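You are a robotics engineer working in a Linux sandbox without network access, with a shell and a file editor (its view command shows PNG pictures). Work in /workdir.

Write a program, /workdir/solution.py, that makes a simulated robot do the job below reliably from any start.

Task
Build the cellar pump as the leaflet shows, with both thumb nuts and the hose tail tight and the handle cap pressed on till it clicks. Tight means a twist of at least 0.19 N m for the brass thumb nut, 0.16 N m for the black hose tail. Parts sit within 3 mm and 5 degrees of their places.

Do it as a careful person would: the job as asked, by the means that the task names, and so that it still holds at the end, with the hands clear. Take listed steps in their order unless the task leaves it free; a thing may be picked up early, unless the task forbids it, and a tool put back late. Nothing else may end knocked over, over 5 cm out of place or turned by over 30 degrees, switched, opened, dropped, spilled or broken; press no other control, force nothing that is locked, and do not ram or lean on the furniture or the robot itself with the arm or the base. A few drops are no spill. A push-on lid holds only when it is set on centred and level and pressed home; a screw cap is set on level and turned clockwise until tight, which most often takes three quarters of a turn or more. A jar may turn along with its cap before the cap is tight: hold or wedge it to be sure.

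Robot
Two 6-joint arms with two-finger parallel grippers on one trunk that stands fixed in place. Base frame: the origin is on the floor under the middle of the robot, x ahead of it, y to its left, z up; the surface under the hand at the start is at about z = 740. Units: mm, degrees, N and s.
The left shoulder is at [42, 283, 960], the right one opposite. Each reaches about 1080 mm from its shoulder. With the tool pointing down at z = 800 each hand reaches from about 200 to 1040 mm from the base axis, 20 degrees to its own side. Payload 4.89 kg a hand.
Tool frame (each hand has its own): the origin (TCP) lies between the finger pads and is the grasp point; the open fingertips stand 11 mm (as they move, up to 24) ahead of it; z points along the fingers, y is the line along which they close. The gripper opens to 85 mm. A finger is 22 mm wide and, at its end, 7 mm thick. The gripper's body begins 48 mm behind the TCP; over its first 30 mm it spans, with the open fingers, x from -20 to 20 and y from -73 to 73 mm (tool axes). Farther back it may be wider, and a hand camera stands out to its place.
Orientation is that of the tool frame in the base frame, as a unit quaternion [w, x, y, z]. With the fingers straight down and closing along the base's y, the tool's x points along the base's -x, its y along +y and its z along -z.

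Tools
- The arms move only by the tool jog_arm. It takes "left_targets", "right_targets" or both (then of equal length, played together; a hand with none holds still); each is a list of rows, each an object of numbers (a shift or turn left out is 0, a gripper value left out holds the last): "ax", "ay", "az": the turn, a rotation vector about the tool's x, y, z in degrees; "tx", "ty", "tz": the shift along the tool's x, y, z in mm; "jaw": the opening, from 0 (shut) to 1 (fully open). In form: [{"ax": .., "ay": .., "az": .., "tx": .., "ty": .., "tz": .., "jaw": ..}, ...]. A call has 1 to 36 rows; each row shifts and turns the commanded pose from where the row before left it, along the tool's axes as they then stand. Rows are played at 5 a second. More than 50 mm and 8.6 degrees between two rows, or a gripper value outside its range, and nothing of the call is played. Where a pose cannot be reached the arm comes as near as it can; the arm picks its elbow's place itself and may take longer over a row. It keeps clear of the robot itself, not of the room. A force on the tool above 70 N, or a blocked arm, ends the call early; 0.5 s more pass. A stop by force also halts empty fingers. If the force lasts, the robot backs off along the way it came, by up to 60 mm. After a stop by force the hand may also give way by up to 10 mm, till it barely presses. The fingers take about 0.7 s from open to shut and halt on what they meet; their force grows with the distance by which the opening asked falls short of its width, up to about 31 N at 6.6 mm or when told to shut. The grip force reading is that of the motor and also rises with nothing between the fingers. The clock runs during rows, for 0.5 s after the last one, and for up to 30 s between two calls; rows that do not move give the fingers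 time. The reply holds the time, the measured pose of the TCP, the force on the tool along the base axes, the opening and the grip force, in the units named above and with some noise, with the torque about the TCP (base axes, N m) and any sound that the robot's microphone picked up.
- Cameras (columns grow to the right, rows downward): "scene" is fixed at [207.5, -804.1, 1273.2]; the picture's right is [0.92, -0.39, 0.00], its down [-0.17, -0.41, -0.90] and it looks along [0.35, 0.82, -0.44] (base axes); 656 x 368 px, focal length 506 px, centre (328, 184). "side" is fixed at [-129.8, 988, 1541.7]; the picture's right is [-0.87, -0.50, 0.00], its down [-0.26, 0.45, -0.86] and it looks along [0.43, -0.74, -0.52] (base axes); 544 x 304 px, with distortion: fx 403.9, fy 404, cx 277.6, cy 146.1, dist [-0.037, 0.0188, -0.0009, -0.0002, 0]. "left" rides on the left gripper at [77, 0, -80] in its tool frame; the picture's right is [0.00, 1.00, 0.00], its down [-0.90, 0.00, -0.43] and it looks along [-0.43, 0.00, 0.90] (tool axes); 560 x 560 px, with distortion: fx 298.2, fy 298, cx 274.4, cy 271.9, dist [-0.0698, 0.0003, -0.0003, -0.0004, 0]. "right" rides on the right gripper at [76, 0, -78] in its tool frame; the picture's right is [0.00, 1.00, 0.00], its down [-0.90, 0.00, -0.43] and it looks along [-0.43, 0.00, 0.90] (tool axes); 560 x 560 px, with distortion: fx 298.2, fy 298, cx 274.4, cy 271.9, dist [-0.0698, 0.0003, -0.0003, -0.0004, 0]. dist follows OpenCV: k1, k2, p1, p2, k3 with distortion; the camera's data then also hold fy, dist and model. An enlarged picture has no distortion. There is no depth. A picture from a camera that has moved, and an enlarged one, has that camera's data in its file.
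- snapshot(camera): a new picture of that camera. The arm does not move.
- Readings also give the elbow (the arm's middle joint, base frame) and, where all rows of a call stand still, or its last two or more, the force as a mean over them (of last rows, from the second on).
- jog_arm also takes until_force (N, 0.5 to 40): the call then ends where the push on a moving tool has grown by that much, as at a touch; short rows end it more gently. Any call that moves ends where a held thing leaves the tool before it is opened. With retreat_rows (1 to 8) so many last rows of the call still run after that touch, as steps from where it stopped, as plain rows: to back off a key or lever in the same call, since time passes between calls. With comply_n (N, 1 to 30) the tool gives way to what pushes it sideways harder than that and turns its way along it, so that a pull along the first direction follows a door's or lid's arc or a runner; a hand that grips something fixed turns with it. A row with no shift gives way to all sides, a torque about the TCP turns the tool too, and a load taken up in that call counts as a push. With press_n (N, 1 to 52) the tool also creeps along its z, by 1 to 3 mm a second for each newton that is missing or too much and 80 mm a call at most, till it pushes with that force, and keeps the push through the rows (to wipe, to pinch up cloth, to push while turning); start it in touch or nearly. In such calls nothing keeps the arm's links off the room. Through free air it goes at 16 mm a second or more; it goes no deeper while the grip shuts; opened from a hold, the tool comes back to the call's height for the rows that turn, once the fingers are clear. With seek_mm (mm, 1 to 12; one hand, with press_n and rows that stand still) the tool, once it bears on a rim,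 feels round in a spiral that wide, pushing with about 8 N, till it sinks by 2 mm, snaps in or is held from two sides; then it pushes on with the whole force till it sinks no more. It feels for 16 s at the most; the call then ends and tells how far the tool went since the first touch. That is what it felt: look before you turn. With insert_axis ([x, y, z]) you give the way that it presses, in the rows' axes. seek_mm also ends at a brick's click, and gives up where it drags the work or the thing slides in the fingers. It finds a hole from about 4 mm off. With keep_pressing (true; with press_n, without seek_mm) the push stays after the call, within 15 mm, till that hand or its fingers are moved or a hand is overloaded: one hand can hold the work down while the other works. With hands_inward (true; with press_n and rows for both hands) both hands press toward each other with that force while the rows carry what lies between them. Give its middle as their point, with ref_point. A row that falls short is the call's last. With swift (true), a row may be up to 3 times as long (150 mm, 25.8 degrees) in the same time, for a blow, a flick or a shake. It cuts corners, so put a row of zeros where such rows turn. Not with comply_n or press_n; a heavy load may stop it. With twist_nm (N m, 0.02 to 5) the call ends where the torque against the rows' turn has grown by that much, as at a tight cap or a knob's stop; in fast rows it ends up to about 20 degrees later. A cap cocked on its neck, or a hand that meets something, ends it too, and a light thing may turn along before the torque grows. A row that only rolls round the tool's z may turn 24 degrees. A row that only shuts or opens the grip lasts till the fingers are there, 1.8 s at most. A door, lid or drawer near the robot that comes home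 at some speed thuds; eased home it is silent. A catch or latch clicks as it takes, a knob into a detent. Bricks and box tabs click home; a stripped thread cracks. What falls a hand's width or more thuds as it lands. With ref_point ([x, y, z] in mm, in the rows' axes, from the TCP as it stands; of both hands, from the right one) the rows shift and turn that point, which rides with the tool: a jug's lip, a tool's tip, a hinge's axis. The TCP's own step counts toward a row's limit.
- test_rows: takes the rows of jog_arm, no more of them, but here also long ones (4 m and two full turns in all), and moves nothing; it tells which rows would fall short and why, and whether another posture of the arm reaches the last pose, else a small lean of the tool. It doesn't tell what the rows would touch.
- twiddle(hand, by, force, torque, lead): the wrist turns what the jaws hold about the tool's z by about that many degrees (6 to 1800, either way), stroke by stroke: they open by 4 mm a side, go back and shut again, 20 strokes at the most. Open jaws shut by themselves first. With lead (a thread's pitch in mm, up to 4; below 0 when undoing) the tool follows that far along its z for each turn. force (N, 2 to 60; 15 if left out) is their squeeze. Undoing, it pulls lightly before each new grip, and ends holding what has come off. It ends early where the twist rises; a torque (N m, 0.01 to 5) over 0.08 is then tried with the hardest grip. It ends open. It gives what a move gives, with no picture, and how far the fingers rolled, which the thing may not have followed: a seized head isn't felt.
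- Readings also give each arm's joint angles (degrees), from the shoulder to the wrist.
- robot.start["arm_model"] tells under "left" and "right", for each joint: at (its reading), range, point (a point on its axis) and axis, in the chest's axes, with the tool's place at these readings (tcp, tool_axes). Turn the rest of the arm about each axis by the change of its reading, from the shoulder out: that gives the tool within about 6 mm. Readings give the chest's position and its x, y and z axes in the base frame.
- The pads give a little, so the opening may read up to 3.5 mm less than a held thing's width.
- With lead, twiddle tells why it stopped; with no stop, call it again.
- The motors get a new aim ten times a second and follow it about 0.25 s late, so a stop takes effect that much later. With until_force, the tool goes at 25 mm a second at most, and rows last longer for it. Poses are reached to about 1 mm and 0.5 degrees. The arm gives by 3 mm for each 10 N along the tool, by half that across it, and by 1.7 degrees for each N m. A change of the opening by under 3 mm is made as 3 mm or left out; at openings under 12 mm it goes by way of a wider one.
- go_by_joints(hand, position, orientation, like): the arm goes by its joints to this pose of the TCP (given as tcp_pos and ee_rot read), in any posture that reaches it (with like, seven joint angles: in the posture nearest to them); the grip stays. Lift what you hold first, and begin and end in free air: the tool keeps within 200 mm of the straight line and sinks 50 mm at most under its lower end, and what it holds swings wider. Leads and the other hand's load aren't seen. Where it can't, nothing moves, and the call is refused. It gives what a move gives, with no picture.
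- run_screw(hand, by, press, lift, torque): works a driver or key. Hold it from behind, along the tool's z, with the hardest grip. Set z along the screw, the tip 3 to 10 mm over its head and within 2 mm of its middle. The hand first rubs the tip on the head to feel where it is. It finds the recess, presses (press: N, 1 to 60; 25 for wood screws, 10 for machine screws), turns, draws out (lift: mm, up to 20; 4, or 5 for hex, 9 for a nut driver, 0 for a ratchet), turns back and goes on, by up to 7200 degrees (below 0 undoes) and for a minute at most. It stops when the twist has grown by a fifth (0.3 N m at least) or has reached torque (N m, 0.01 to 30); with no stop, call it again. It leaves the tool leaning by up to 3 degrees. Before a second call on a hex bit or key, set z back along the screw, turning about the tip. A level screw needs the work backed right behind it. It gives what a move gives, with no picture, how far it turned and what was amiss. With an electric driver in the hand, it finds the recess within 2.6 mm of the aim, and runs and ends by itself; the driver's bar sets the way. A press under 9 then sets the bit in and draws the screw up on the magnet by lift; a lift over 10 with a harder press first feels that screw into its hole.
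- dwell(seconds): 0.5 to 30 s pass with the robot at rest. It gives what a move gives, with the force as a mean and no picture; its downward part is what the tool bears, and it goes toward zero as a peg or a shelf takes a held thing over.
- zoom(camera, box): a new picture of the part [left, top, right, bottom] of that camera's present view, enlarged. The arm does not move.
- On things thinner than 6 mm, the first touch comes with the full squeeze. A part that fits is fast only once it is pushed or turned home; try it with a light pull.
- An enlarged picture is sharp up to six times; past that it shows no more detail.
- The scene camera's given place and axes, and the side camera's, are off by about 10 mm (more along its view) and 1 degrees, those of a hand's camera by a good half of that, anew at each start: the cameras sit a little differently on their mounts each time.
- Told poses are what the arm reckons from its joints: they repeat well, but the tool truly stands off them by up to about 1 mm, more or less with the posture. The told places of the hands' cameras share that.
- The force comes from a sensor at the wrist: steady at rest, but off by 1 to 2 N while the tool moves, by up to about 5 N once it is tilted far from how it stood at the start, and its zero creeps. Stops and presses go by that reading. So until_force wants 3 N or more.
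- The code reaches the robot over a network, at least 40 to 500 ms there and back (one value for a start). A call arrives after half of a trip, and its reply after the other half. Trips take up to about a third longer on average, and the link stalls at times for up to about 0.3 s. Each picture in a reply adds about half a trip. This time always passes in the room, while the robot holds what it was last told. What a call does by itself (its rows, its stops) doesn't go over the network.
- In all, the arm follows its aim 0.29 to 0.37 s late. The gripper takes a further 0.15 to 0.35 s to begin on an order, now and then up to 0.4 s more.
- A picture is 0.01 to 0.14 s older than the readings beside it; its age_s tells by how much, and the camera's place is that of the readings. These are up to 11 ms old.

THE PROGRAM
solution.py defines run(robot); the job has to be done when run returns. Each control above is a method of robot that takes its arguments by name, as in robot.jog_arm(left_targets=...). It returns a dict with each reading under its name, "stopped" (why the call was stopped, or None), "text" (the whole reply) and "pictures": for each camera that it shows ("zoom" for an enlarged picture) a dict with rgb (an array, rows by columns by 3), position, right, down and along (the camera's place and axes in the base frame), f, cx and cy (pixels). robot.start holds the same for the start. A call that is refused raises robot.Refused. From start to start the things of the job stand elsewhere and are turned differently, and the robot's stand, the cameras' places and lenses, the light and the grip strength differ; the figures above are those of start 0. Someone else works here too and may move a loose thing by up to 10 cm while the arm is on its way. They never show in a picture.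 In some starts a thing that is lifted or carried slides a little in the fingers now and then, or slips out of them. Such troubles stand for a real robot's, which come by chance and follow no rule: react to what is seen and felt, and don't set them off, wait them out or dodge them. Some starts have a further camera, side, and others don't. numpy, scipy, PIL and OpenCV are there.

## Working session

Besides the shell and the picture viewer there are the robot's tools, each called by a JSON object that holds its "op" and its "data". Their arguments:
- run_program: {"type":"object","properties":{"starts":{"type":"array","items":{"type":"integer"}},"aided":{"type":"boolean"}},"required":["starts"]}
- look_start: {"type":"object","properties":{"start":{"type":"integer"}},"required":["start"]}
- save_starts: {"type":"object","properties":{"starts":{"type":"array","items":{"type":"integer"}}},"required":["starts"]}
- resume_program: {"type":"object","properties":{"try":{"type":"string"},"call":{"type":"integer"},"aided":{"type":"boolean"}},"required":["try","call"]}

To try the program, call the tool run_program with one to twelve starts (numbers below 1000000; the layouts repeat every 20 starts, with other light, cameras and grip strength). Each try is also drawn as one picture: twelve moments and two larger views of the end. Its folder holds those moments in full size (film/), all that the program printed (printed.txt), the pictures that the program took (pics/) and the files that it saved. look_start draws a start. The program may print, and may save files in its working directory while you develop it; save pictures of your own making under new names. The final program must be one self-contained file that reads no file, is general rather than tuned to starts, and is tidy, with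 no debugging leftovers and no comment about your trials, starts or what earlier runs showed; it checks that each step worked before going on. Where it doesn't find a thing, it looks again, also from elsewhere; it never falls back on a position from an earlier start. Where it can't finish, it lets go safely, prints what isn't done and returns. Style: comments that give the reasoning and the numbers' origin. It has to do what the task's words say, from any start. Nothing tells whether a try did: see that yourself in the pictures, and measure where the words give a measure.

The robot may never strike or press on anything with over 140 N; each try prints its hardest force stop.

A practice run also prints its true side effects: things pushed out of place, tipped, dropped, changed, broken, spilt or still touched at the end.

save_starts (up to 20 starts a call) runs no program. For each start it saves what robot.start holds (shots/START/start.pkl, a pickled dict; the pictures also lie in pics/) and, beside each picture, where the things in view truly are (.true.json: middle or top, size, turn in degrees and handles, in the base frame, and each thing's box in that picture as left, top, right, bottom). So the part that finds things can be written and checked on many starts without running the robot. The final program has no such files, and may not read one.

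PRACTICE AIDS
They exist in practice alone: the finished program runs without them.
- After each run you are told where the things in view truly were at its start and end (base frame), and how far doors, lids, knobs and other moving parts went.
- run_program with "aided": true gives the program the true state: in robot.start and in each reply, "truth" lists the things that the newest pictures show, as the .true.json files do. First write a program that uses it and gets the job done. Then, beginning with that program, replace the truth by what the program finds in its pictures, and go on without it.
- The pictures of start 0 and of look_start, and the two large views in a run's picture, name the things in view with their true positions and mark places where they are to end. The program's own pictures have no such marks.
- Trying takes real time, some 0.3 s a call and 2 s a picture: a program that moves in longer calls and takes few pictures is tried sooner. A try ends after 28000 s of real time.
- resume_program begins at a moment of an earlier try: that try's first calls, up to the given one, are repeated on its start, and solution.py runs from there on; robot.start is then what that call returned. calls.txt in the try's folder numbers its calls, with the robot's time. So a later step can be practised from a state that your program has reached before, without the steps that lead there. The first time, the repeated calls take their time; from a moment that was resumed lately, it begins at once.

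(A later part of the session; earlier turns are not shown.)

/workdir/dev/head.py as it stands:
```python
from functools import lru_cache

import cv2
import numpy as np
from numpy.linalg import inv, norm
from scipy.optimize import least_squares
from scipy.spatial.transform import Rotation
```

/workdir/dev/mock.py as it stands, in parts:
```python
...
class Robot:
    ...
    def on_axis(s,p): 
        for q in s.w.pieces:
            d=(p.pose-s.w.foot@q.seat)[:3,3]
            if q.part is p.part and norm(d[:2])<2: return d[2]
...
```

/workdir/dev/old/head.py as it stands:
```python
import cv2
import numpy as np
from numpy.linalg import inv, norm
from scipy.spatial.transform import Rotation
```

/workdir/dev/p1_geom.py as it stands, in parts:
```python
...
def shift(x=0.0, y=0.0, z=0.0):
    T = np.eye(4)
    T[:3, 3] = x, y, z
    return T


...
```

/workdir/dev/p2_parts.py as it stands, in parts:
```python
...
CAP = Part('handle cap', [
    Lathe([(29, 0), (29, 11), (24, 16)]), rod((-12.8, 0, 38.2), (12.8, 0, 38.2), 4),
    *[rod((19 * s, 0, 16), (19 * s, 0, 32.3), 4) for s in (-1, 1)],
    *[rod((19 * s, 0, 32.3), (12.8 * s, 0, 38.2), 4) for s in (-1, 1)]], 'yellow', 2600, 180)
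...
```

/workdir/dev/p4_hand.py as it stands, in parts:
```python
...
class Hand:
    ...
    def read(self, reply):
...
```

```bash
cd /workdir/dev; cat y_test.py harness.py mock.py build.py devlib.py lg.sh
```

```text
NAMES={'strainer ring':'slotted strainer ring','casing':'yellow pump casing','shaft':'white ceramic shaft','impeller':'red impeller','sealing ring':'blue sealing ring','motor':'pump motor','thumb nut':'brass thumb nut','valve poppet':'green valve poppet','hose tail':'black hose tail','handle cap':'yellow handle cap'}
def things(r):
    t=r.get('truth',[]); return t['things'] if isinstance(t,dict) else t
def show(robot,name):
    for t in things(robot.last):
        if t['name']==NAMES.get(name,name): log('   TRUTH',{k:v for k,v in t.items() if k not in('box','size')})
_Job=Job
class Job(_Job):
    def __init__(s,robot):
        _Job.__init__(s,robot)
        c=[t for t in things(robot.start) if t['name']=='slotted strainer ring'][0]['centre']
        s.kind={(598,178):'strip',(558,188):'nuts'}.get((round(c[0]),round(c[1])),'seal')
        s.steps=[s.steps[i] for i in {'seal':(0,1,2,3,4),'strip':(0,1,10),'nuts':(0,1,4,5,6,7,8)}[s.kind]]
        log(s.kind,c)
    def sits(s,piece,views,least):
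        T=_Job.sits(s,piece,views,least); show(s.robot,piece.name); return T
    def measure_held(s,piece,*a):
        try: _Job.measure_held(s,piece,*a)
        finally: log('   believed',place(piece.pose,piece.part.middle)); show(s.robot,piece.name)
    def seated(s,piece,T,higher=0.0):
        if piece.part is TAIL: return norm((T-s.foot@piece.seat)[:3,3])<12
        return _Job.seated(s,piece,T,higher)
    def screw_on(s,piece,tight):
        if piece.part is not TAIL: return _Job.screw_on(s,piece,tight)
        hand=min(s.hands,key=lambda hand: norm((hand.tool - piece.rest)[:3, 3])); w=Screwing(hand,piece,s.broadside(piece))
        def look():
            s.follow_thread(w); log('  EXP z',w.left+60); return w.left
        s.travel(hand,w.above(),w.width+10); z=look(); checkpoint(s,'tail_on'); w.come_down()
        for i in range(4): w.spin(3); look()
        for i in range(6):
            if w.stroke(0.19): break
        look()
        for tw in (0.3,0.4,0.5,0.65,0.8,1.0): w.stroke(tw); look()
        w.spin(1); look()
        w.let_go(); look()
ATTEMPTS=3


# ==== DEV HARNESS (not part of the final program)
import pickle as _pk, os as _os, time as _time
np.set_printoptions(precision=2, suppress=True, linewidth=170)
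def _pack(r):
    r=dict(r); r['pictures']={k:{**p,'rgb':cv2.imencode('.png',np.ascontiguousarray(p['rgb']),[cv2.IMWRITE_PNG_COMPRESSION,1])[1]} for k,p in r.get('pictures',{}).items()}; return r
def _unpack(r):
    r=dict(r); r['pictures']={k:{**p,'rgb':cv2.imdecode(p['rgb'],1)} for k,p in r.get('pictures',{}).items()}; return r
def _tape(path,most=10**9):
    out=[]
    with open(path,'rb') as f:
        while len(out)<most:
            try: out.append(_pk.load(f))
            except EOFError: break
    return out
class _End(BaseException): pass
class _Rec:
    def __init__(s, robot, replay=None, upto=0, state=None):
        s.robot=robot; s.n=0; s.t=0; s.upto=upto; s.tape=_tape(replay) if replay and upto else None; s.state=state
        s.Refused=robot.Refused if robot else type('Refused',(Exception,),{})
        s.start=_unpack(_tape(replay,1)[0][2]) if replay else robot.start
        s.f=open('tape.pkl','wb') if robot else None; s.last=s.start; s.log('start',{},s.start)
        if state:
            s.n=state['n']
            for _ in range(s.n): s.log('skip',{},{})
    def log(s,name,kw,r):
        if s.f: _pk.dump((name,kw,_pack(r)),s.f); s.f.flush()
    def __getattr__(s,name):
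        def call(**kw):
            s.n+=1
            if s.tape and s.n<=s.upto:
                if s.n>=len(s.tape): raise _End('end of tape')
                n2,kw2,r=s.tape[s.n]; r=_unpack(r); kw=kw2
                if n2!=name: raise _End(f'replay diverged at {s.n}: {name} vs {n2}')
                if 'refused' in r: raise s.Refused(r['refused'])
            elif s.robot is None: raise _End('end of replay')
            else:
                try: r=getattr(s.robot,name)(**kw)
                except s.Refused as e:
                    s.log(name,kw,{'refused':str(e)}); log(name,'REFUSED',e); raise
            if name=='zoom' and s.f and _JOB:
                with open('states.pkl','ab') as f: _pk.dump(_state(_JOB),f)
            s.log(name,kw,r); s.last=r; s.t=r.get('t',s.t)
            extra=[l for l in r['text'].split('\n') if not l.startswith(('t:','left','right','chest','taken','truth')) and 'of its own' not in l and 'changed by as much as was asked' not in l]
            if extra: log('       ~',name,' | '.join(extra)[:400])
            return r
        return call
_R=None
_print=print
_LOG=None
def log(*a):
    global _LOG
    if _R and _R.tape and _R.robot and _R.n<_R.upto: return
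    if _R and _R.robot and not _LOG: _LOG=open('log.txt','w')
    _print(f'#{_R.n} {_R.t:.0f}s' if _R else '',*[round(float(x),2) if isinstance(x,(float,np.floating)) else x for x in a],flush=True,file=_LOG)
def print(*a):
    log('PRINT',*a)
    if _LOG: _print(*a,flush=True)
def _plain(o): return {k:v for k,v in vars(o).items() if k in KEEP}
KEEP=('tool','aim','joints','gap','force','torque','correction','clicked','grasp','rest','span','last_seen','misses','fitted','done','foot')
def _state(job,label=None): return dict(n=_R.n,label=label,job=_plain(job),hands=[_plain(h) for h in job.hands],pieces=[(_plain(p),job.hands.index(p.hand) if p.hand else None) for p in job.pieces])
_JOB=None; _init=Bench.__init__
def _init2(s,robot):
    global _JOB; _init(s,robot); _JOB=s
Bench.__init__=_init2
def checkpoint(job,label):
    st=_state(job,label)
    if _R.robot: _pk.dump(st,open(f'ck_{label}.pkl','wb'))
    log('#### checkpoint',label,'cpu',_time.process_time(),'real',round(_time.time()-_T0))
def restore(job):
    st=_R.state
    if not st: return None
    vars(job).update(st['job'])
    for p,(d,k) in zip(job.pieces,st['pieces']): vars(p).update(d); p.hand=None if k is None else job.hands[k]
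    for h,d in zip(job.hands,st['hands']): vars(h).update(d)
    return st['label']
_run=run; _T0=_time.time()
def run(robot):
    global _R
    _R=_Rec(robot,REPLAY,UPTO,_pk.load(open(STATE,'rb')) if STATE else None); t0=_time.process_time()
    try: _run(_R)
    finally: print('sim',round(_R.t),'cpu',round(_time.process_time()-t0),'calls',_R.n)
"""dev only: runs the program on a kinematic stand-in with perfect vision; checks planning, clearances and time. mock.py layouts [v] [drop=NAME] [move=NAME]"""
exec(open('/workdir/dev/devlib.py').read())
import json
V='v' in sys.argv[2:]
OPT=dict(a.split('=') for a in sys.argv[2:] if '=' in a)
def log(*a):
    if V and not str(a[0]).strip().startswith(('measure','survey','calib')): print(f'{R.t:.0f}',*[round(float(x),2) if isinstance(x,(float,np.floating)) else x for x in a])
class Robot:
    class Refused(Exception): pass
    def __init__(s,k):
        s.rng=np.random.default_rng(k+int(OPT.get('seed',0))*100); s.start=load(f'/workdir/shots/{k}/start.pkl'); s.t=0; s.calls=0; s.warn={}
        th=[]
        for f in glob.glob(f'/workdir/shots/{k}/pics/*.true.json'):
            x=json.load(open(f)); x=x['things'] if isinstance(x,dict) else x
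            th+=[t for t in x if not any(t['name']==u['name'] and t['centre']==u['centre'] for u in th)]
        f=[t for t in th if t['name']=='pump foot'][0]
        s.w=Finder(s); s.w.foot=shift(*f['centre'][:2],752)@turn(z=f['yaw'])
        for p in s.w.pieces:
            t=[t for t in th if t['name']==NAMES[p.name]][0]; th.remove(t); c=np.array(t['centre'])
            loc=place(inv(s.w.foot),c); out=s.w.foot[:3,:3]@unit((loc-np.clip(loc,[-310,-80,-99],[310,160,99]))+1e-6)
            if t['tilt']>50:
                for _ in range(50):
                    T=shift(*c)@turn(z=-95 if p.part is POPPET else s.rng.uniform(0,360))@turn(y=t['tilt'])@shift(*-p.part.middle)
                    if s.w.room(place(T,p.part.skin))>-1.5: break
            else: T=shift(*c)@turn(*t['tilt']*unit(np.cross(UP,out)))@turn(z=t['yaw'])@shift(0,23.5*(p.part is CASING),-t['size'][2]/2)
            p.rest=T
        s.h={h.side:h for h in s.w.hands}; s.events=dict(OPT); s.carried=0
    def note(s,what,v):
        if v<s.warn.get(what,(99,))[0]: s.warn[what]=(round(float(v),1),round(s.t))
    def reply(s,stopped=None,text=''):
        r={'stopped':stopped,'text':text,'t':s.t,'pictures':{}}
        for n,h in s.h.items():
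            q=Rotation.from_matrix(h.tool[:3,:3]).as_quat()
            r.update({f'{n}_tcp_pos':h.tool[:3,3].copy(),f'{n}_ee_rot':[q[3],*q[:3]],f'{n}_joint angles':h.joints,f'{n}_ft_force':[0,0,0],f'{n}_ft_torque':[0,0,0],f'{n}_finger_gap':h.gap})
        return r
    def on_axis(s,p): 
        for q in s.w.pieces:
            d=(p.pose-s.w.foot@q.seat)[:3,3]
            if q.part is p.part and norm(d[:2])<2: return d[2]
    def jaw(s,h,g):
        p=s.w.held(h)
        if p and g>h.gap+1: p.rest=p.pose; p.hand=None; p=None
        if g<h.gap and not p:
            best=(g,None)
            for q in s.w.pieces:
                pts=place(inv(h.tool),q.points()); tip=tip_depth(30)
                pts=pts[(abs(pts[:,0])<11)&(pts[:,2]<tip)&(pts[:,2]>tip-38)&(abs(pts[:,1])<h.gap/2)]
                if len(pts) and np.ptp(pts[:,1])>best[0]: best=(np.ptp(pts[:,1]),q)
            w,q=best
            if q: q.grasp=inv(h.tool)@q.pose; q.hand=h; g=g if q.part is SEAL else w
        elif p: g=h.gap
        h.gap=g
    def fall(s,p,at):
        for _ in range(200):
            spot=at+np.r_[s.rng.normal(0,40,2),0]
            poses=[T for T in s.w.resting(p.part,spot,True) if abs(T[2,2])<0.4] if OPT.get('lie') else s.w.resting(p.part,spot,False)[:1]
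            T=poses[s.rng.integers(len(poses))]; p.hand=None; p.rest=None
            if s.w.room(place(T,p.part.skin))>-1.5: break
        p.rest=T
    def jog_arm(s,left_targets=(),right_targets=(),swift=False,until_force=None,twist_nm=None,press_n=None,seek_mm=None):
        s.calls+=1; s.t+=0.65; n=max(len(left_targets),len(right_targets)); assert 1<=n<=36,n
        for i in range(n):
            s.t+=0.2
            for side,rows in (('left',left_targets),('right',right_targets)):
                if not rows: continue
                h=s.h[side]; row=rows[i]; st=np.array([row.get(k,0.) for k in ROW_KEYS]); m=3 if swift else 1
                if norm(st[:3])>50*m or norm(st[3:])>(24 if norm(st[:5])<1e-6 and not swift else 8.6*m)+1e-6: raise s.Refused(f'row too long {st}')
                if until_force: s.t+=max(0,norm(st[:3])/25-0.2)
                if list(row)==['jaw']: s.t+=0.6
                T=h.tool@shift(*st[:3])@turn(*st[3:]); q=h.solve(T,h.joints); assert q is not None
                h.joints=q; p=s.w.held(h); z0=p and s.on_axis(p); old=h.tool; h.tool=T
                if p and p.twist and z0 is not None and z0<p.bears+.01 and abs(st[5])>1:
                    z=max(0,z0-st[5]*p.pitch/360); P=old@p.grasp; p.grasp=inv(T)@shift(z=z-z0)@P
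                    if z==0 and twist_nm: return s.reply('the torque grew')
                elif p and until_force and s.on_axis(p) is not None and s.on_axis(p)<p.bears:
                    h.tool=shift(z=p.bears-s.on_axis(p))@T; return s.reply('force')
                elif p and until_force and s.w.room(p.points())<-0.5 and s.on_axis(p) is None: return s.reply('force')
                if press_n and p and p.part is CAP and press_n>20: h.tool=shift(z=-s.on_axis(p))@T; return s.reply(None,'heard: snap')
                if until_force and h.gap==0 and T[2,3]<752+ON_BUSH: h.tool=shift(z=752+ON_BUSH-T[2,3])@T; return s.reply('force')
                if 'jaw' in row: assert 0<=row['jaw']<=1; s.jaw(h,85*row['jaw'])
                p=s.w.held(h)
                if p and p.name.endswith(s.events.get('drop','-')) and norm(st[:2])>20:
                    del s.events['drop']; s.fall(p,p.pose[:3,3]); h.gap=0 if p.part is not SEAL else h.gap; return s.reply('left the tool')
                if norm(st)>0 and h.gap>0 or p:
                    g=place(h.tool,gripper_skin(round(h.gap))[::2]); near=[q for q in s.w.pieces if norm(place(q.pose,q.part.middle)-h.tool[:3,3])<70 and abs(place(inv(h.tool),place(q.pose,q.part.middle))[1])<8]
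                    s.note('grip'+('F' if norm(st[:3])>12 else ''),s.w.room(g,near))
                    if p and norm(st[:2])>8 and p.points()[:,2].min()>790: s.note('load',s.w.room(p.points()))
                    o=s.w.other(h); s.note('hands',distance(fingers(round(o.gap))+WRIST,place(inv(o.tool),g)).min())
                    s.note('bones/10',norm(h.bones(h.joints)[:20,None]-o.bones(o.joints)[:20],axis=2).min()/10)
        return s.reply()
    def zoom(s,camera,box):
        s.t+=0.4; h=s.h[camera]; C=h.tool@h.mount; assert 0<=box[0]<box[2]<=560 and 0<=box[1]<box[3]<=560,box
        return {'pictures':{'zoom':dict(rgb=np.zeros((56,56,3),np.uint8),position=C[:3,3],right=C[:3,0],down=C[:3,1],along=C[:3,2],f=20,cx=28,cy=28)}}
def truths(solids):
    out=[p.pose for p in R.w.pieces if p.part.solids is solids or (p.part is SEAL and solids is SQUEEZED_SEAL.solids)]
    return out or [R.w.foot]
def fit(solids,T,views,reach,trust,screens=(),axes=None):
    R.t+=0.12; P=min(truths(solids),key=lambda P:norm((P-T)[:3,3]))
    ok=norm((P-T)[:3,3])<15 and angle(P[:3,2],T[:3,2])<30
    return (shift(*R.rng.normal(0,.1,3))@P if ok else T),[0.7 if ok else 0.1]*len(views)
def search(part,sketches,spots,poses,free=None):
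    spots=np.array(spots)
    if len(spots): poses(spots[0])
    taken=[p.rest for p in JOB.standing()]
    return [P for P in truths(part.solids) if len(spots) and norm((spots-place(P,part.middle))[:,:2],axis=1).min()<35 and (len(sketches)==1 or all(norm((P-Q)[:3,3])>3 for Q in taken))]
class Sketch:
    def __init__(s,view,hand): s.view=view
    def slide(s,part,T,reach): return 1,T
    def coloured(s,*a): return np.array([1.])
    def area(s,c,p,r): return 70*(norm(p-place(R.w.foot,ARROW))<10)
_J=Job
class Job(_J):
    def __init__(s,r):
        global JOB; JOB=s; _J.__init__(s,r); s.times=[]
    def step(s,p):
        if p.name.endswith(R.events.get('move','-')) and p.rest is not None:
            del R.events['move']; q=R.w.pieces[s.pieces.index(p)]; R.fall(q,q.rest[:3,3]+[30,30,0])
        t=R.t; _J.step(s,p); s.times.append(round(R.t-t))
for k in map(int,sys.argv[1].split(',')):
    R=Robot(k); t0=time.process_time(); print('== layout',k); run(R)
    print('   t',round(R.t),JOB.times,'calls',R.calls,'cpu',round(time.process_time()-t0),R.warn,[float(round(R.on_axis(p),1)) if R.on_axis(p) is not None else None for p in R.w.pieces],flush=True)
"""build.py : dev solution.py with the harness; build.py resume RUN LABEL : from a checkpoint; build.py replay RUN UPTO [CKRUN LABEL]; build.py final : the clean program"""
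import sys,glob,re,os,pickle
def source(extra=True):
    fs=['/workdir/dev/head.py']+sorted(glob.glob('/workdir/dev/p[0-9]*.py'))+(sorted(glob.glob('/workdir/dev/y_*.py')) if extra else [])
    return '\n\n\n'.join(open(f).read().strip('\n') for f in fs)+'\n'
def rundir(r): return sorted(glob.glob(f'/workdir/runs/{r}*'),key=len)[0]
def dev(a):
    tape=state=None; upto=0
    if a: tape=rundir(a[1])+'/tape.pkl'
    if a and a[0]=='resume': state=rundir(a[1])+f'/ck_{a[2]}.pkl'
    if a and a[0]=='replay':
        upto=int(a[2])
        if len(a)>3: state=rundir(a[3])+f'/ck_{a[4]}.pkl'
    if state and a[0]=='resume': print('resume at',os.path.basename(rundir(a[1])),'call',pickle.load(open(state,'rb'))['n'])
    return source()+f'\nREPLAY,UPTO,STATE={tape!r},{upto},{state!r}\n'+open('/workdir/dev/harness.py').read()
if __name__=='__main__':
    a=sys.argv[1:]
    if a==['final']:
        s=source(False); s=re.sub(r'^ *(log|checkpoint)\(.*\n','',s,flags=re.M)
    else: s=dev(a)
    compile(s,'solution.py','exec'); open('/workdir/solution.py','w').write(s); print(len(s.split('\n')),'lines')
# dev only: load the program's parts and helpers for drawing
import pickle,sys,glob,time
sys.path.insert(0,'/workdir/dev')
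from mont import mont
for f in ['/workdir/dev/head.py']+sorted(glob.glob('/workdir/dev/p[0-9]*.py')): exec(compile(open(f).read(),f,'exec'))
np.set_printoptions(precision=2,suppress=True,linewidth=170)
def load(f): return pickle.load(open(f,'rb'))
def draw(v,items,gamma=0.7,screens=()):
    a=(255*(v.rgb[:,:,::-1]/255.)**gamma).astype(np.uint8)
    for k,(solids,T) in enumerate(items):
        p,t=v.seen_edges(solids,T,max(.4,6/v.scale(T[:3,3])),screens)
        for u in v.pixels(place(T,p)): cv2.circle(a,(int(round(u[0]*4)),int(round(u[1]*4))),3,[(255,0,255),(0,255,0),(0,0,255)][k%3],-1,cv2.LINE_AA,2)
    return a
def tape(run):
    out=[]
    with open(sorted(glob.glob(f'/workdir/runs/{run}*/tape.pkl'),key=len)[0],'rb') as f:
        while True:
            try: out.append(pickle.load(f))
            except EOFError: return out
def pic(t,n):
    p=dict(list(t[n][2]['pictures'].values())[0]); p['rgb']=cv2.imdecode(p['rgb'],1); return p
def bgr(t,n,g=0.75):
    a=(255*(pic(t,n)['rgb'][:,:,::-1]/255.)**g).astype(np.uint8); cv2.putText(a,str(n),(5,25),0,.8,(0,0,255),2); return a
def toolof(r,side):
    w,*v=r[side+'_ee_rot']; T=shift(*r[side+'_tcp_pos']); T[:3,:3]=Rotation.from_quat([*v,w]).as_matrix(); return T
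def offline(args,hook=None):
    """replay a tape offline with the current code: offline(['replay','008','100'])"""
    import build
    g={'__name__':'sol'}; exec(compile(build.dev(args),'sol','exec'),g)
    if hook: hook(g)
    try: g['run'](None)
    except g['_End'] as e: print('END',e)
    return g
def jobat(run,label):
    """the job as it stood at a checkpoint"""
    t=tape(run); st=load(glob.glob(f'/workdir/runs/{run}*/ck_{label}.pkl')[0])
    class R: pass
    r=R(); r.start=dict(t[0][2]); r.start['pictures']={k:{**p,'rgb':cv2.imdecode(p['rgb'],1)} for k,p in r.start['pictures'].items()}
    job=Job(r); vars(job).update(st['job'])
    for p,(d,k) in zip(job.pieces,st['pieces']): vars(p).update(d); p.hand=None if k is None else job.hands[k]
    for h,d in zip(job.hands,st['hands']): vars(h).update(d)
    return job,t
def log(*a): print(*a)
def checkpoint(*a): pass
NAMES={'strainer ring':'slotted strainer ring','casing':'yellow pump casing','shaft':'white ceramic shaft','impeller':'red impeller','sealing ring':'blue sealing ring','motor':'pump motor','thumb nut':'brass thumb nut','valve poppet':'green valve poppet','hose tail':'black hose tail','handle cap':'yellow handle cap'}
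def things(r):
    t=r['truth']; return t['things'] if isinstance(t,dict) else t
def robot_of(t):
    class R: pass
    r=R(); r.start=dict(t[0][2]); r.start['pictures']={c:{**p,'rgb':cv2.imdecode(p['rgb'],1)} for c,p in r.start['pictures'].items()}; return r
def states(run):
    out={}
    with open(sorted(glob.glob(f'/workdir/runs/{run}*/states.pkl'),key=len)[0],'rb') as f:
        while True:
            try: s=pickle.load(f); out[s['n']]=s
            except EOFError: return out
class Case:
    """a run's tape with the job's state at each picture"""
    def __init__(s,run): s.t=tape(run); s.st=states(run); s.job=Job(robot_of(s.t))
    def at(s,n):
        import copy
        st=copy.deepcopy(s.st[n]); job=s.job; vars(job).update(st['job'])
        for p,(d,k) in zip(job.pieces,st['pieces']): vars(p).update(d); p.hand=None if k is None else job.hands[k]
        for h,d in zip(job.hands,st['hands']): vars(h).update(d)
        hand=job.hands[s.t[n][1]['camera']=='left']
        return job,hand,View(pic(s.t,n),hand.correction)
#!/bin/bash
# lg.sh RUN [from [to]] [m] : the log without the many fits of the searches
awk -v a=${2:-0} -v b=${3:-99999} -v m=${4:-0} '{n=substr($1,2)+0} n<a||n>b{next} /   foot \[/{next} /    measure/{k++; buf=buf $0 "\n"; last=$0; next} /  find /{k=0;buf=""} {if(k>0){ if(k<=4||m) printf "%s",buf; else print last " (+" k-1 ")"}; k=0; buf=""; print}' /workdir/runs/$1*/log.txt | sed 's/np.float64//g; s/  */ /g' | cut -c1-220
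```

```bash
cd /workdir/dev; python3 - <<'E'
s=open('mock.py').read()
s=s.replace("        if p and g>h.gap+1: p.rest=p.pose; p.hand=None; p=None\n",
"""        if p and g>h.gap+1:
            p.rest=p.pose; p.hand=None; z=s.on_axis(p)
            if z is not None and not p.twist and p.part is not CAP and z<12: p.rest=shift(z=-z)@p.rest
            p=None
""")
open('mock.py','w').write(s)
E
timeout 500 python3 mock.py 0,3,10
```

```text
== layout 0
The pump is built.
   t 683 [34, 28, 28, 27, 30, 25, 119, 133, 29, 23, 113, 28] calls 176 cpu 13 {'grip': (3.9, 194), 'bones/10': (30.6, 152), 'gripF': (13.4, 97), 'load': (23.4, 574), 'hands': (10.4, 562)} [0.0, 0.0, 0.0, 0.0, 0.0, 0.0, 0.0, 0.0, 0.0, 0.0, 0.0]
== layout 3
The pump is built.
   t 678 [34, 27, 28, 27, 30, 25, 118, 132, 29, 23, 112, 25] calls 176 cpu 12 {'grip': (3.9, 195), 'bones/10': (30.3, 152), 'gripF': (17.1, 514), 'load': (23.3, 572), 'hands': (10.1, 560)} [0.0, 0.0, 0.0, 0.0, 0.0, 0.0, 0.0, -0.0, 0.0, 0.0, 0.0]
== layout 10
With the valve poppet: the valve poppet cannot be handed over.
The pump is built.
   t 737 [36, 28, 28, 27, 30, 25, 118, 132, 29, 69, 119, 28] calls 193 cpu 15 {'grip': (3.8, 531), 'bones/10': (30.4, 155), 'gripF': (15.2, 237), 'load': (21.0, 580), 'hands': (8.4, 570)} [0.0, 0.0, 0.0, 0.0, 0.0, 0.0, 0.0, 0.0, 0.0, 0.0, 0.0]
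```

```bash
cd /workdir; python3 dev/build.py
```

```text
1954 lines
```

{"op": "run_program", "data": {"starts": [19,3,1,2,5,11,13,16], "aided": true}}

```text
start 19: the program ran to its end; ended at 329 s after 138 calls; force stops 0; side effects: none; picture: runs/018_start19/film.png
truly, at the start (base frame, mm): slotted strainer ring middle [598.0, 178.0, 762.0], turned -59.0 degrees; yellow pump casing middle [727.0, 362.0, 773.0], turned -129.0 degrees; white ceramic shaft middle [645.0, -145.0, 785.0], turned -90.0 degrees; red impeller middle [730.0, -155.0, 773.0], turned -90.0 degrees; blue sealing ring middle [843.0, 155.0, 765.0], turned -90.0 degrees; pump motor middle [786.0, -311.0, 796.0], turned 57.0 degrees; green valve poppet middle [546.0, -195.0, 754.0], turned 65.0 degrees; brass thumb nut middle [803.0, 5.0, 760.0], turned 9.0 degrees; brass thumb nut middle [824.0, -191.0, 760.0], turned 156.0 degrees; black hose tail middle [573.0, -305.0, 761.0], turned 68.0 degrees; yellow handle cap middle [828.0, -118.0, 774.0], turned -173.0 degrees; pump foot middle [710.0, 5.0, 791.0], turned -90.0 degrees; pump work board middle [750.0, 5.0, 759.0], turned -90.0 degrees
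truly, at the end (base frame, mm): slotted strainer ring middle [711.0, 4.0, 772.0], turned -30.0 degrees; yellow pump casing middle [687.0, 4.0, 804.0], turned -91.0 degrees; white ceramic shaft middle [645.0, -145.0, 785.0], turned -90.0 degrees; red impeller middle [730.0, -155.0, 773.0], turned -90.0 degrees; blue sealing ring middle [843.0, 155.0, 765.0], turned -90.0 degrees; pump motor middle [786.0, -311.0, 796.0], turned 57.0 degrees; green valve poppet middle [546.0, -195.0, 754.0], turned 65.0 degrees; brass thumb nut middle [803.0, 5.0, 760.0], turned 9.0 degrees; brass thumb nut middle [824.0, -191.0, 760.0], turned 156.0 degrees; black hose tail middle [641.0, 5.0, 840.0], turned 104.0 degrees; yellow handle cap middle [828.0, -118.0, 774.0], turned -173.0 degrees
The pump is built.
sim 329 cpu 55 calls 138

start 3: the program ran to its end; ended at 519 s after 185 calls; force stops 0; side effects: none; picture: runs/018_start3/film.png
truly, at the start (base frame, mm): slotted strainer ring middle [558.0, 188.0, 762.0], turned 51.0 degrees; yellow pump casing middle [729.0, 336.0, 774.0], turned 1.0 degrees; white ceramic shaft middle [595.0, -145.0, 785.0], turned -90.0 degrees; red impeller middle [806.0, -199.0, 773.0], turned 83.0 degrees; blue sealing ring middle [793.0, 155.0, 765.0], turned -90.0 degrees; pump motor middle [739.0, -364.0, 794.0], turned -74.0 degrees; green valve poppet middle [553.0, -254.0, 766.0], turned -70.0 degrees; brass thumb nut middle [691.0, 228.0, 760.0], turned 89.0 degrees; brass thumb nut middle [732.0, 138.0, 760.0], turned 172.0 degrees; black hose tail middle [496.0, -134.0, 757.0], turned 154.0 degrees; yellow handle cap middle [795.0, -110.0, 774.0], turned -90.0 degrees; pump foot middle [660.0, 5.0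, 791.0], turned -90.0 degrees; pump work board middle [700.0, 5.0, 759.0], turned -90.0 degrees; pump leaflet middle [974.0, -15.0, 873.0], turned -90.0 degrees
truly, at the end (base frame, mm): slotted strainer ring middle [659.0, 5.0, 772.0], turned 81.0 degrees; yellow pump casing middle [636.0, 5.0, 804.0], turned -90.0 degrees; white ceramic shaft middle [595.0, -145.0, 785.0], turned -90.0 degrees; red impeller middle [806.0, -199.0, 773.0], turned 83.0 degrees; blue sealing ring middle [659.0, 5.0, 805.0], turned -90.0 degrees; pump motor middle [660.0, 5.0, 853.0], turned -90.0 degrees; green valve poppet middle [553.0, -254.0, 766.0], turned -70.0 degrees; brass thumb nut middle [659.0, 71.0, 824.0], turned -87.0 degrees; brass thumb nut middle [659.0, -61.0, 823.0], turned 166.0 degrees; black hose tail middle [496.0, -134.0, 757.0], turned 154.0 degrees; yellow handle cap middle [795.0, -110.0, 774.0], turned -90.0 degrees
The pump is built.
sim 519 cpu 62 calls 185

start 1: the program ran to its end; ended at 280 s after 120 calls; force stops 0; side effects: none; picture: runs/018_start1/film.png
truly, at the start (base frame, mm): slotted strainer ring middle [456.0, 123.0, 762.0], turned -9.0 degrees; yellow pump casing middle [632.0, 223.0, 774.0], turned 28.0 degrees; white ceramic shaft middle [495.0, -245.0, 785.0], turned -90.0 degrees; red impeller middle [584.0, -298.0, 773.0], turned 30.0 degrees; blue sealing ring middle [693.0, 55.0, 765.0], turned -90.0 degrees; pump motor middle [727.0, -399.0, 796.0], turned 23.0 degrees; green valve poppet middle [491.0, -439.0, 766.0], turned 11.0 degrees; brass thumb nut middle [746.0, -9.0, 760.0], turned -96.0 degrees; brass thumb nut middle [668.0, -37.0, 760.0], turned -17.0 degrees; black hose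 tail middle [504.0, -367.0, 769.0], turned -77.0 degrees; yellow handle cap middle [724.0, -284.0, 774.0], turned 0.0 degrees; pump foot middle [560.0, -95.0, 791.0], turned -90.0 degrees; pump work board middle [600.0, -95.0, 759.0], turned -90.0 degrees; pump leaflet middle [872.0, -95.0, 873.0], turned -90.0 degrees
truly, at the end (base frame, mm): slotted strainer ring middle [560.0, -95.0, 772.0], turned -40.0 degrees; yellow pump casing middle [537.0, -95.0, 804.0], turned -90.0 degrees; white ceramic shaft middle [560.0, -95.0, 799.0], turned -90.0 degrees; red impeller middle [560.0, -94.0, 807.0], turned 31.0 degrees; blue sealing ring middle [693.0, 56.0, 765.0], turned -90.0 degrees; pump motor middle [727.0, -399.0, 796.0], turned 23.0 degrees; green valve poppet middle [491.0, -439.0, 766.0], turned 11.0 degrees; brass thumb nut middle [746.0, -9.0, 760.0], turned -96.0 degrees; brass thumb nut middle [668.0, -37.0, 760.0], turned -17.0 degrees; black hose tail middle [499.0, -368.0, 769.0], turned -121.0 degrees; yellow handle cap middle [724.0, -284.0, 774.0], turned 0.0 degrees
With the sealing ring: the sealing ring is not seen in the fingers.
With the sealing ring: the sealing ring is not seen in the fingers.
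With the sealing ring: the sealing ring is not where it was.
Stopped, as the sealing ring failed 3 times. Not done: sealing ring, motor, thumb nut, thumb nut, valve poppet, hose tail, handle cap
sim 280 cpu 57 calls 120

start 2: the program ran to its end; ended at 276 s after 120 calls; force stops 0; side effects: none; picture: runs/018_start2/film.png
truly, at the start (base frame, mm): slotted strainer ring middle [533.0, 219.0, 762.0], turned -26.0 degrees; yellow pump casing middle [567.0, 365.0, 774.0], turned 147.0 degrees; white ceramic shaft middle [495.0, -95.0, 785.0], turned -90.0 degrees; red impeller middle [580.0, -105.0, 773.0], turned -90.0 degrees; blue sealing ring middle [693.0, 205.0, 765.0], turned -90.0 degrees; pump motor middle [687.0, -274.0, 796.0], turned -44.0 degrees; green valve poppet middle [442.0, -229.0, 766.0], turned -31.0 degrees; brass thumb nut middle [720.0, 126.0, 760.0], turned 17.0 degrees; brass thumb nut middle [675.0, 67.0, 760.0], turned 12.0 degrees; black hose tail middle [539.0, -289.0, 767.0], turned -135.0 degrees; yellow handle cap middle [707.0, -13.0, 774.0], turned 63.0 degrees; pump foot middle [560.0, 55.0, 791.0], turned -90.0 degrees; pump work board middle [600.0, 55.0, 759.0], turned -90.0 degrees; pump leaflet middle [872.0, 55.0, 873.0], turned -90.0 degrees
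truly, at the end (base frame, mm): slotted strainer ring middle [560.0, 55.0, 772.0], turned -56.0 degrees; yellow pump casing middle [536.0, 55.0, 804.0], turned -90.0 degrees; red impeller middle [560.0, 56.0, 807.0], turned -90.0 degrees; blue sealing ring middle [693.0, 205.0, 765.0], turned -90.0 degrees; pump motor middle [687.0, -274.0, 796.0], turned -44.0 degrees; green valve poppet middle [442.0, -229.0, 766.0], turned -31.0 degrees; brass thumb nut middle [720.0, 126.0, 760.0], turned 16.0 degrees; brass thumb nut middle [675.0, 67.0, 760.0], turned 12.0 degrees; black hose tail middle [538.0, -288.0, 767.0], turned -140.0 degrees; yellow handle cap middle [707.0, -13.0, 774.0], turned 63.0 degrees
With the sealing ring: the sealing ring is not seen in the fingers.
With the sealing ring: the sealing ring is not seen in the fingers.
With the sealing ring: the sealing ring is not where it was.
Stopped, as the sealing ring failed 3 times. Not done: sealing ring, motor, thumb nut, thumb nut, valve poppet, hose tail, handle cap
sim 276 cpu 57 calls 120

start 5: the program ran to its end; ended at 341 s after 146 calls; force stops 0; side effects: none; picture: runs/018_start5/film.png
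truly, at the start (base frame, mm): slotted strainer ring middle [476.0, 212.0, 758.0], turned -47.0 degrees; yellow pump casing middle [627.0, 383.0, 774.0], turned -168.0 degrees; white ceramic shaft middle [545.0, -95.0, 785.0], turned -90.0 degrees; red impeller middle [771.0, 93.0, 773.0], turned 72.0 degrees; blue sealing ring middle [743.0, 205.0, 765.0], turned -90.0 degrees; pump motor middle [642.0, -319.0, 791.0], turned -174.0 degrees; green valve poppet middle [572.0, -130.0, 766.0], turned -169.0 degrees; brass thumb nut middle [741.0, 266.0, 760.0], turned -55.0 degrees; brass thumb nut middle [651.0, 165.0, 760.0], turned -10.0 degrees; black hose tail middle [490.0, -269.0, 763.0], turned -108.0 degrees; yellow handle cap middle [710.0, -168.0, 774.0], turned -17.0 degrees; pump foot middle [610.0, 55.0, 791.0], turned -90.0 degrees; pump work board middle [650.0, 55.0, 759.0], turned -90.0 degrees
truly, at the end (base frame, mm): slotted strainer ring middle [610.0, 55.0, 772.0], turned -30.0 degrees; yellow pump casing middle [586.0, 54.0, 804.0], turned -90.0 degrees; white ceramic shaft middle [610.0, 55.0, 799.0], turned -90.0 degrees; red impeller middle [610.0, 55.0, 807.0], turned 72.0 degrees; blue sealing ring middle [743.0, 205.0, 765.0], turned -90.0 degrees; pump motor middle [642.0, -319.0, 791.0], turned -174.0 degrees; green valve poppet middle [572.0, -130.0, 766.0], turned -169.0 degrees; brass thumb nut middle [741.0, 266.0, 760.0], turned -55.0 degrees; brass thumb nut middle [651.0, 165.0, 760.0], turned -10.0 degrees; black hose tail middle [490.0, -269.0, 763.0], turned -107.0 degrees; yellow handle cap middle [710.0, -168.0, 774.0], turned -17.0 degrees
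With the casing: the fingers met something on their way to the casing.
With the sealing ring: the sealing ring is not seen in the fingers.
With the sealing ring: the sealing ring is not seen in the fingers.
With the sealing ring: the sealing ring is not where it was.
Stopped, as the sealing ring failed 3 times. Not done: sealing ring, motor, thumb nut, thumb nut, valve poppet, hose tail, handle cap
sim 341 cpu 81 calls 146

start 11: the program ran to its end; ended at 349 s after 131 calls; force stops 0; side effects: none; picture: runs/018_start11/film.png
truly, at the start (base frame, mm): slotted strainer ring middle [431.0, 133.0, 759.0], turned 139.0 degrees; yellow pump casing middle [595.0, 296.0, 774.0], turned -73.0 degrees; white ceramic shaft middle [495.0, -195.0, 785.0], turned -90.0 degrees; red impeller middle [581.0, -267.0, 773.0], turned -50.0 degrees; blue sealing ring middle [693.0, 105.0, 765.0], turned -90.0 degrees; pump motor middle [685.0, -317.0, 796.0], turned -87.0 degrees; green valve poppet middle [486.0, -235.0, 766.0], turned 83.0 degrees; brass thumb nut middle [582.0, 83.0, 760.0], turned 162.0 degrees; brass thumb nut middle [691.0, -8.0, 760.0], turned 119.0 degrees; black hose tail middle [488.0, -463.0, 757.0], turned -128.0 degrees; yellow handle cap middle [667.0, -136.0, 774.0], turned 88.0 degrees; pump foot middle [560.0, -45.0, 791.0], turned -90.0 degrees; pump work board middle [600.0, -45.0, 759.0], turned -90.0 degrees; pump leaflet middle [872.0, -45.0, 873.0], turned -90.0 degrees
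truly, at the end (base frame, mm): slotted strainer ring middle [560.0, -45.0, 772.0], turned 171.0 degrees; yellow pump casing middle [536.0, -45.0, 804.0], turned -90.0 degrees; white ceramic shaft middle [560.0, -45.0, 799.0], turned -90.0 degrees; red impeller middle [560.0, -45.0, 807.0], turned -20.0 degrees; blue sealing ring middle [692.0, 105.0, 765.0], turned -90.0 degrees; pump motor middle [685.0, -317.0, 796.0], turned -87.0 degrees; green valve poppet middle [486.0, -235.0, 766.0], turned 83.0 degrees; brass thumb nut middle [582.0, 83.0, 760.0], turned 162.0 degrees; brass thumb nut middle [691.0, -8.0, 760.0], turned 119.0 degrees; black hose tail middle [488.0, -463.0, 757.0], turned -128.0 degrees; yellow handle cap middle [667.0, -136.0, 774.0], turned 88.0 degrees
With the impeller: an arm was stopped: stopped in row 9 (right hand): the held thing left the tool; the commanded pose is now the measured one.
With the sealing ring: the sealing ring is not seen in the fingers.
With the sealing ring: the sealing ring is not seen in the fingers.
With the sealing ring: the sealing ring is not where it was.
Stopped, as the sealing ring failed 3 times. Not done: sealing ring, motor, thumb nut, thumb nut, valve poppet, hose tail, handle cap
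sim 348 cpu 66 calls 131

start 13: the program ran to its end; ended at 314 s after 124 calls; force stops 0; side effects: none; picture: runs/018_start13/film.png
truly, at the start (base frame, mm): slotted strainer ring middle [525.0, 162.0, 758.0], turned 8.0 degrees; yellow pump casing middle [665.0, 295.0, 774.0], turned -4.0 degrees; white ceramic shaft middle [595.0, -145.0, 785.0], turned -90.0 degrees; red impeller middle [767.0, 46.0, 773.0], turned -89.0 degrees; blue sealing ring middle [793.0, 155.0, 765.0], turned -90.0 degrees; pump motor middle [735.0, -358.0, 794.0], turned 140.0 degrees; green valve poppet middle [633.0, -227.0, 766.0], turned -95.0 degrees; brass thumb nut middle [838.0, -215.0, 760.0], turned -86.0 degrees; brass thumb nut middle [741.0, -46.0, 760.0], turned 162.0 degrees; black hose tail middle [500.0, -207.0, 757.0], turned 119.0 degrees; yellow handle cap middle [774.0, -141.0, 774.0], turned -136.0 degrees; pump foot middle [660.0, 5.0, 791.0], turned -90.0 degrees; pump work board middle [700.0, 5.0, 759.0], turned -90.0 degrees
truly, at the end (base frame, mm): slotted strainer ring middle [660.0, 5.0, 772.0], turned 38.0 degrees; yellow pump casing middle [636.0, 6.0, 804.0], turned -90.0 degrees; white ceramic shaft middle [660.0, 6.0, 799.0], turned -90.0 degrees; red impeller middle [660.0, 5.0, 807.0], turned -89.0 degrees; blue sealing ring middle [659.0, 3.0, 807.0], turned -90.0 degrees; pump motor middle [735.0, -358.0, 794.0], turned 140.0 degrees; green valve poppet middle [633.0, -227.0, 766.0], turned -95.0 degrees; brass thumb nut middle [838.0, -215.0, 760.0], turned -86.0 degrees; brass thumb nut middle [741.0, -46.0, 760.0], turned 162.0 degrees; black hose tail middle [500.0, -207.0, 757.0], turned 119.0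 degrees; yellow handle cap middle [774.0, -141.0, 774.0], turned -136.0 degrees
With the sealing ring: the sealing ring is not seen in the fingers.
With the sealing ring: the sealing ring is not seen in the fingers.
With the sealing ring: the sealing ring is not where it was.
Stopped, as the sealing ring failed 3 times. Not done: sealing ring, motor, thumb nut, thumb nut, valve poppet, hose tail, handle cap
sim 314 cpu 64 calls 124

start 16: the program ran to its end; ended at 304 s after 120 calls; force stops 0; side effects: none; picture: runs/018_start16/film.png
truly, at the start (base frame, mm): slotted strainer ring middle [582.0, 120.0, 760.0], turned -161.0 degrees; yellow pump casing middle [715.0, 241.0, 774.0], turned 74.0 degrees; white ceramic shaft middle [645.0, -195.0, 785.0], turned -90.0 degrees; red impeller middle [790.0, -234.0, 773.0], turned 84.0 degrees; blue sealing ring middle [843.0, 105.0, 765.0], turned -90.0 degrees; pump motor middle [833.0, -344.0, 796.0], turned 147.0 degrees; green valve poppet middle [609.0, -311.0, 766.0], turned -25.0 degrees; brass thumb nut middle [802.0, 31.0, 760.0], turned 6.0 degrees; brass thumb nut middle [802.0, -136.0, 760.0], turned -71.0 degrees; black hose tail middle [691.0, -388.0, 769.0], turned 163.0 degrees; yellow handle cap middle [872.0, -220.0, 774.0], turned -115.0 degrees; pump foot middle [710.0, -45.0, 791.0], turned -90.0 degrees; pump work board middle [750.0, -45.0, 759.0], turned -90.0 degrees
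truly, at the end (base frame, mm): slotted strainer ring middle [710.0, -45.0, 772.0], turned -132.0 degrees; yellow pump casing middle [686.0, -45.0, 804.0], turned -90.0 degrees; white ceramic shaft middle [710.0, -45.0, 799.0], turned -90.0 degrees; red impeller middle [710.0, -45.0, 807.0], turned 84.0 degrees; blue sealing ring middle [844.0, 108.0, 765.0], turned -90.0 degrees; pump motor middle [833.0, -344.0, 796.0], turned 147.0 degrees; green valve poppet middle [609.0, -311.0, 766.0], turned -25.0 degrees; brass thumb nut middle [802.0, 31.0, 760.0], turned 6.0 degrees; brass thumb nut middle [802.0, -136.0, 760.0], turned -71.0 degrees; black hose tail middle [594.0, -442.0, 757.0], turned 160.0 degrees; yellow handle cap middle [872.0, -220.0, 774.0], turned -115.0 degrees
With the sealing ring: the sealing ring is not seen in the fingers.
With the sealing ring: the sealing ring is not seen in the fingers.
With the sealing ring: the sealing ring is not where it was.
Stopped, as the sealing ring failed 3 times. Not done: sealing ring, motor, thumb nut, thumb nut, valve poppet, hose tail, handle cap
sim 304 cpu 63 calls 120
```

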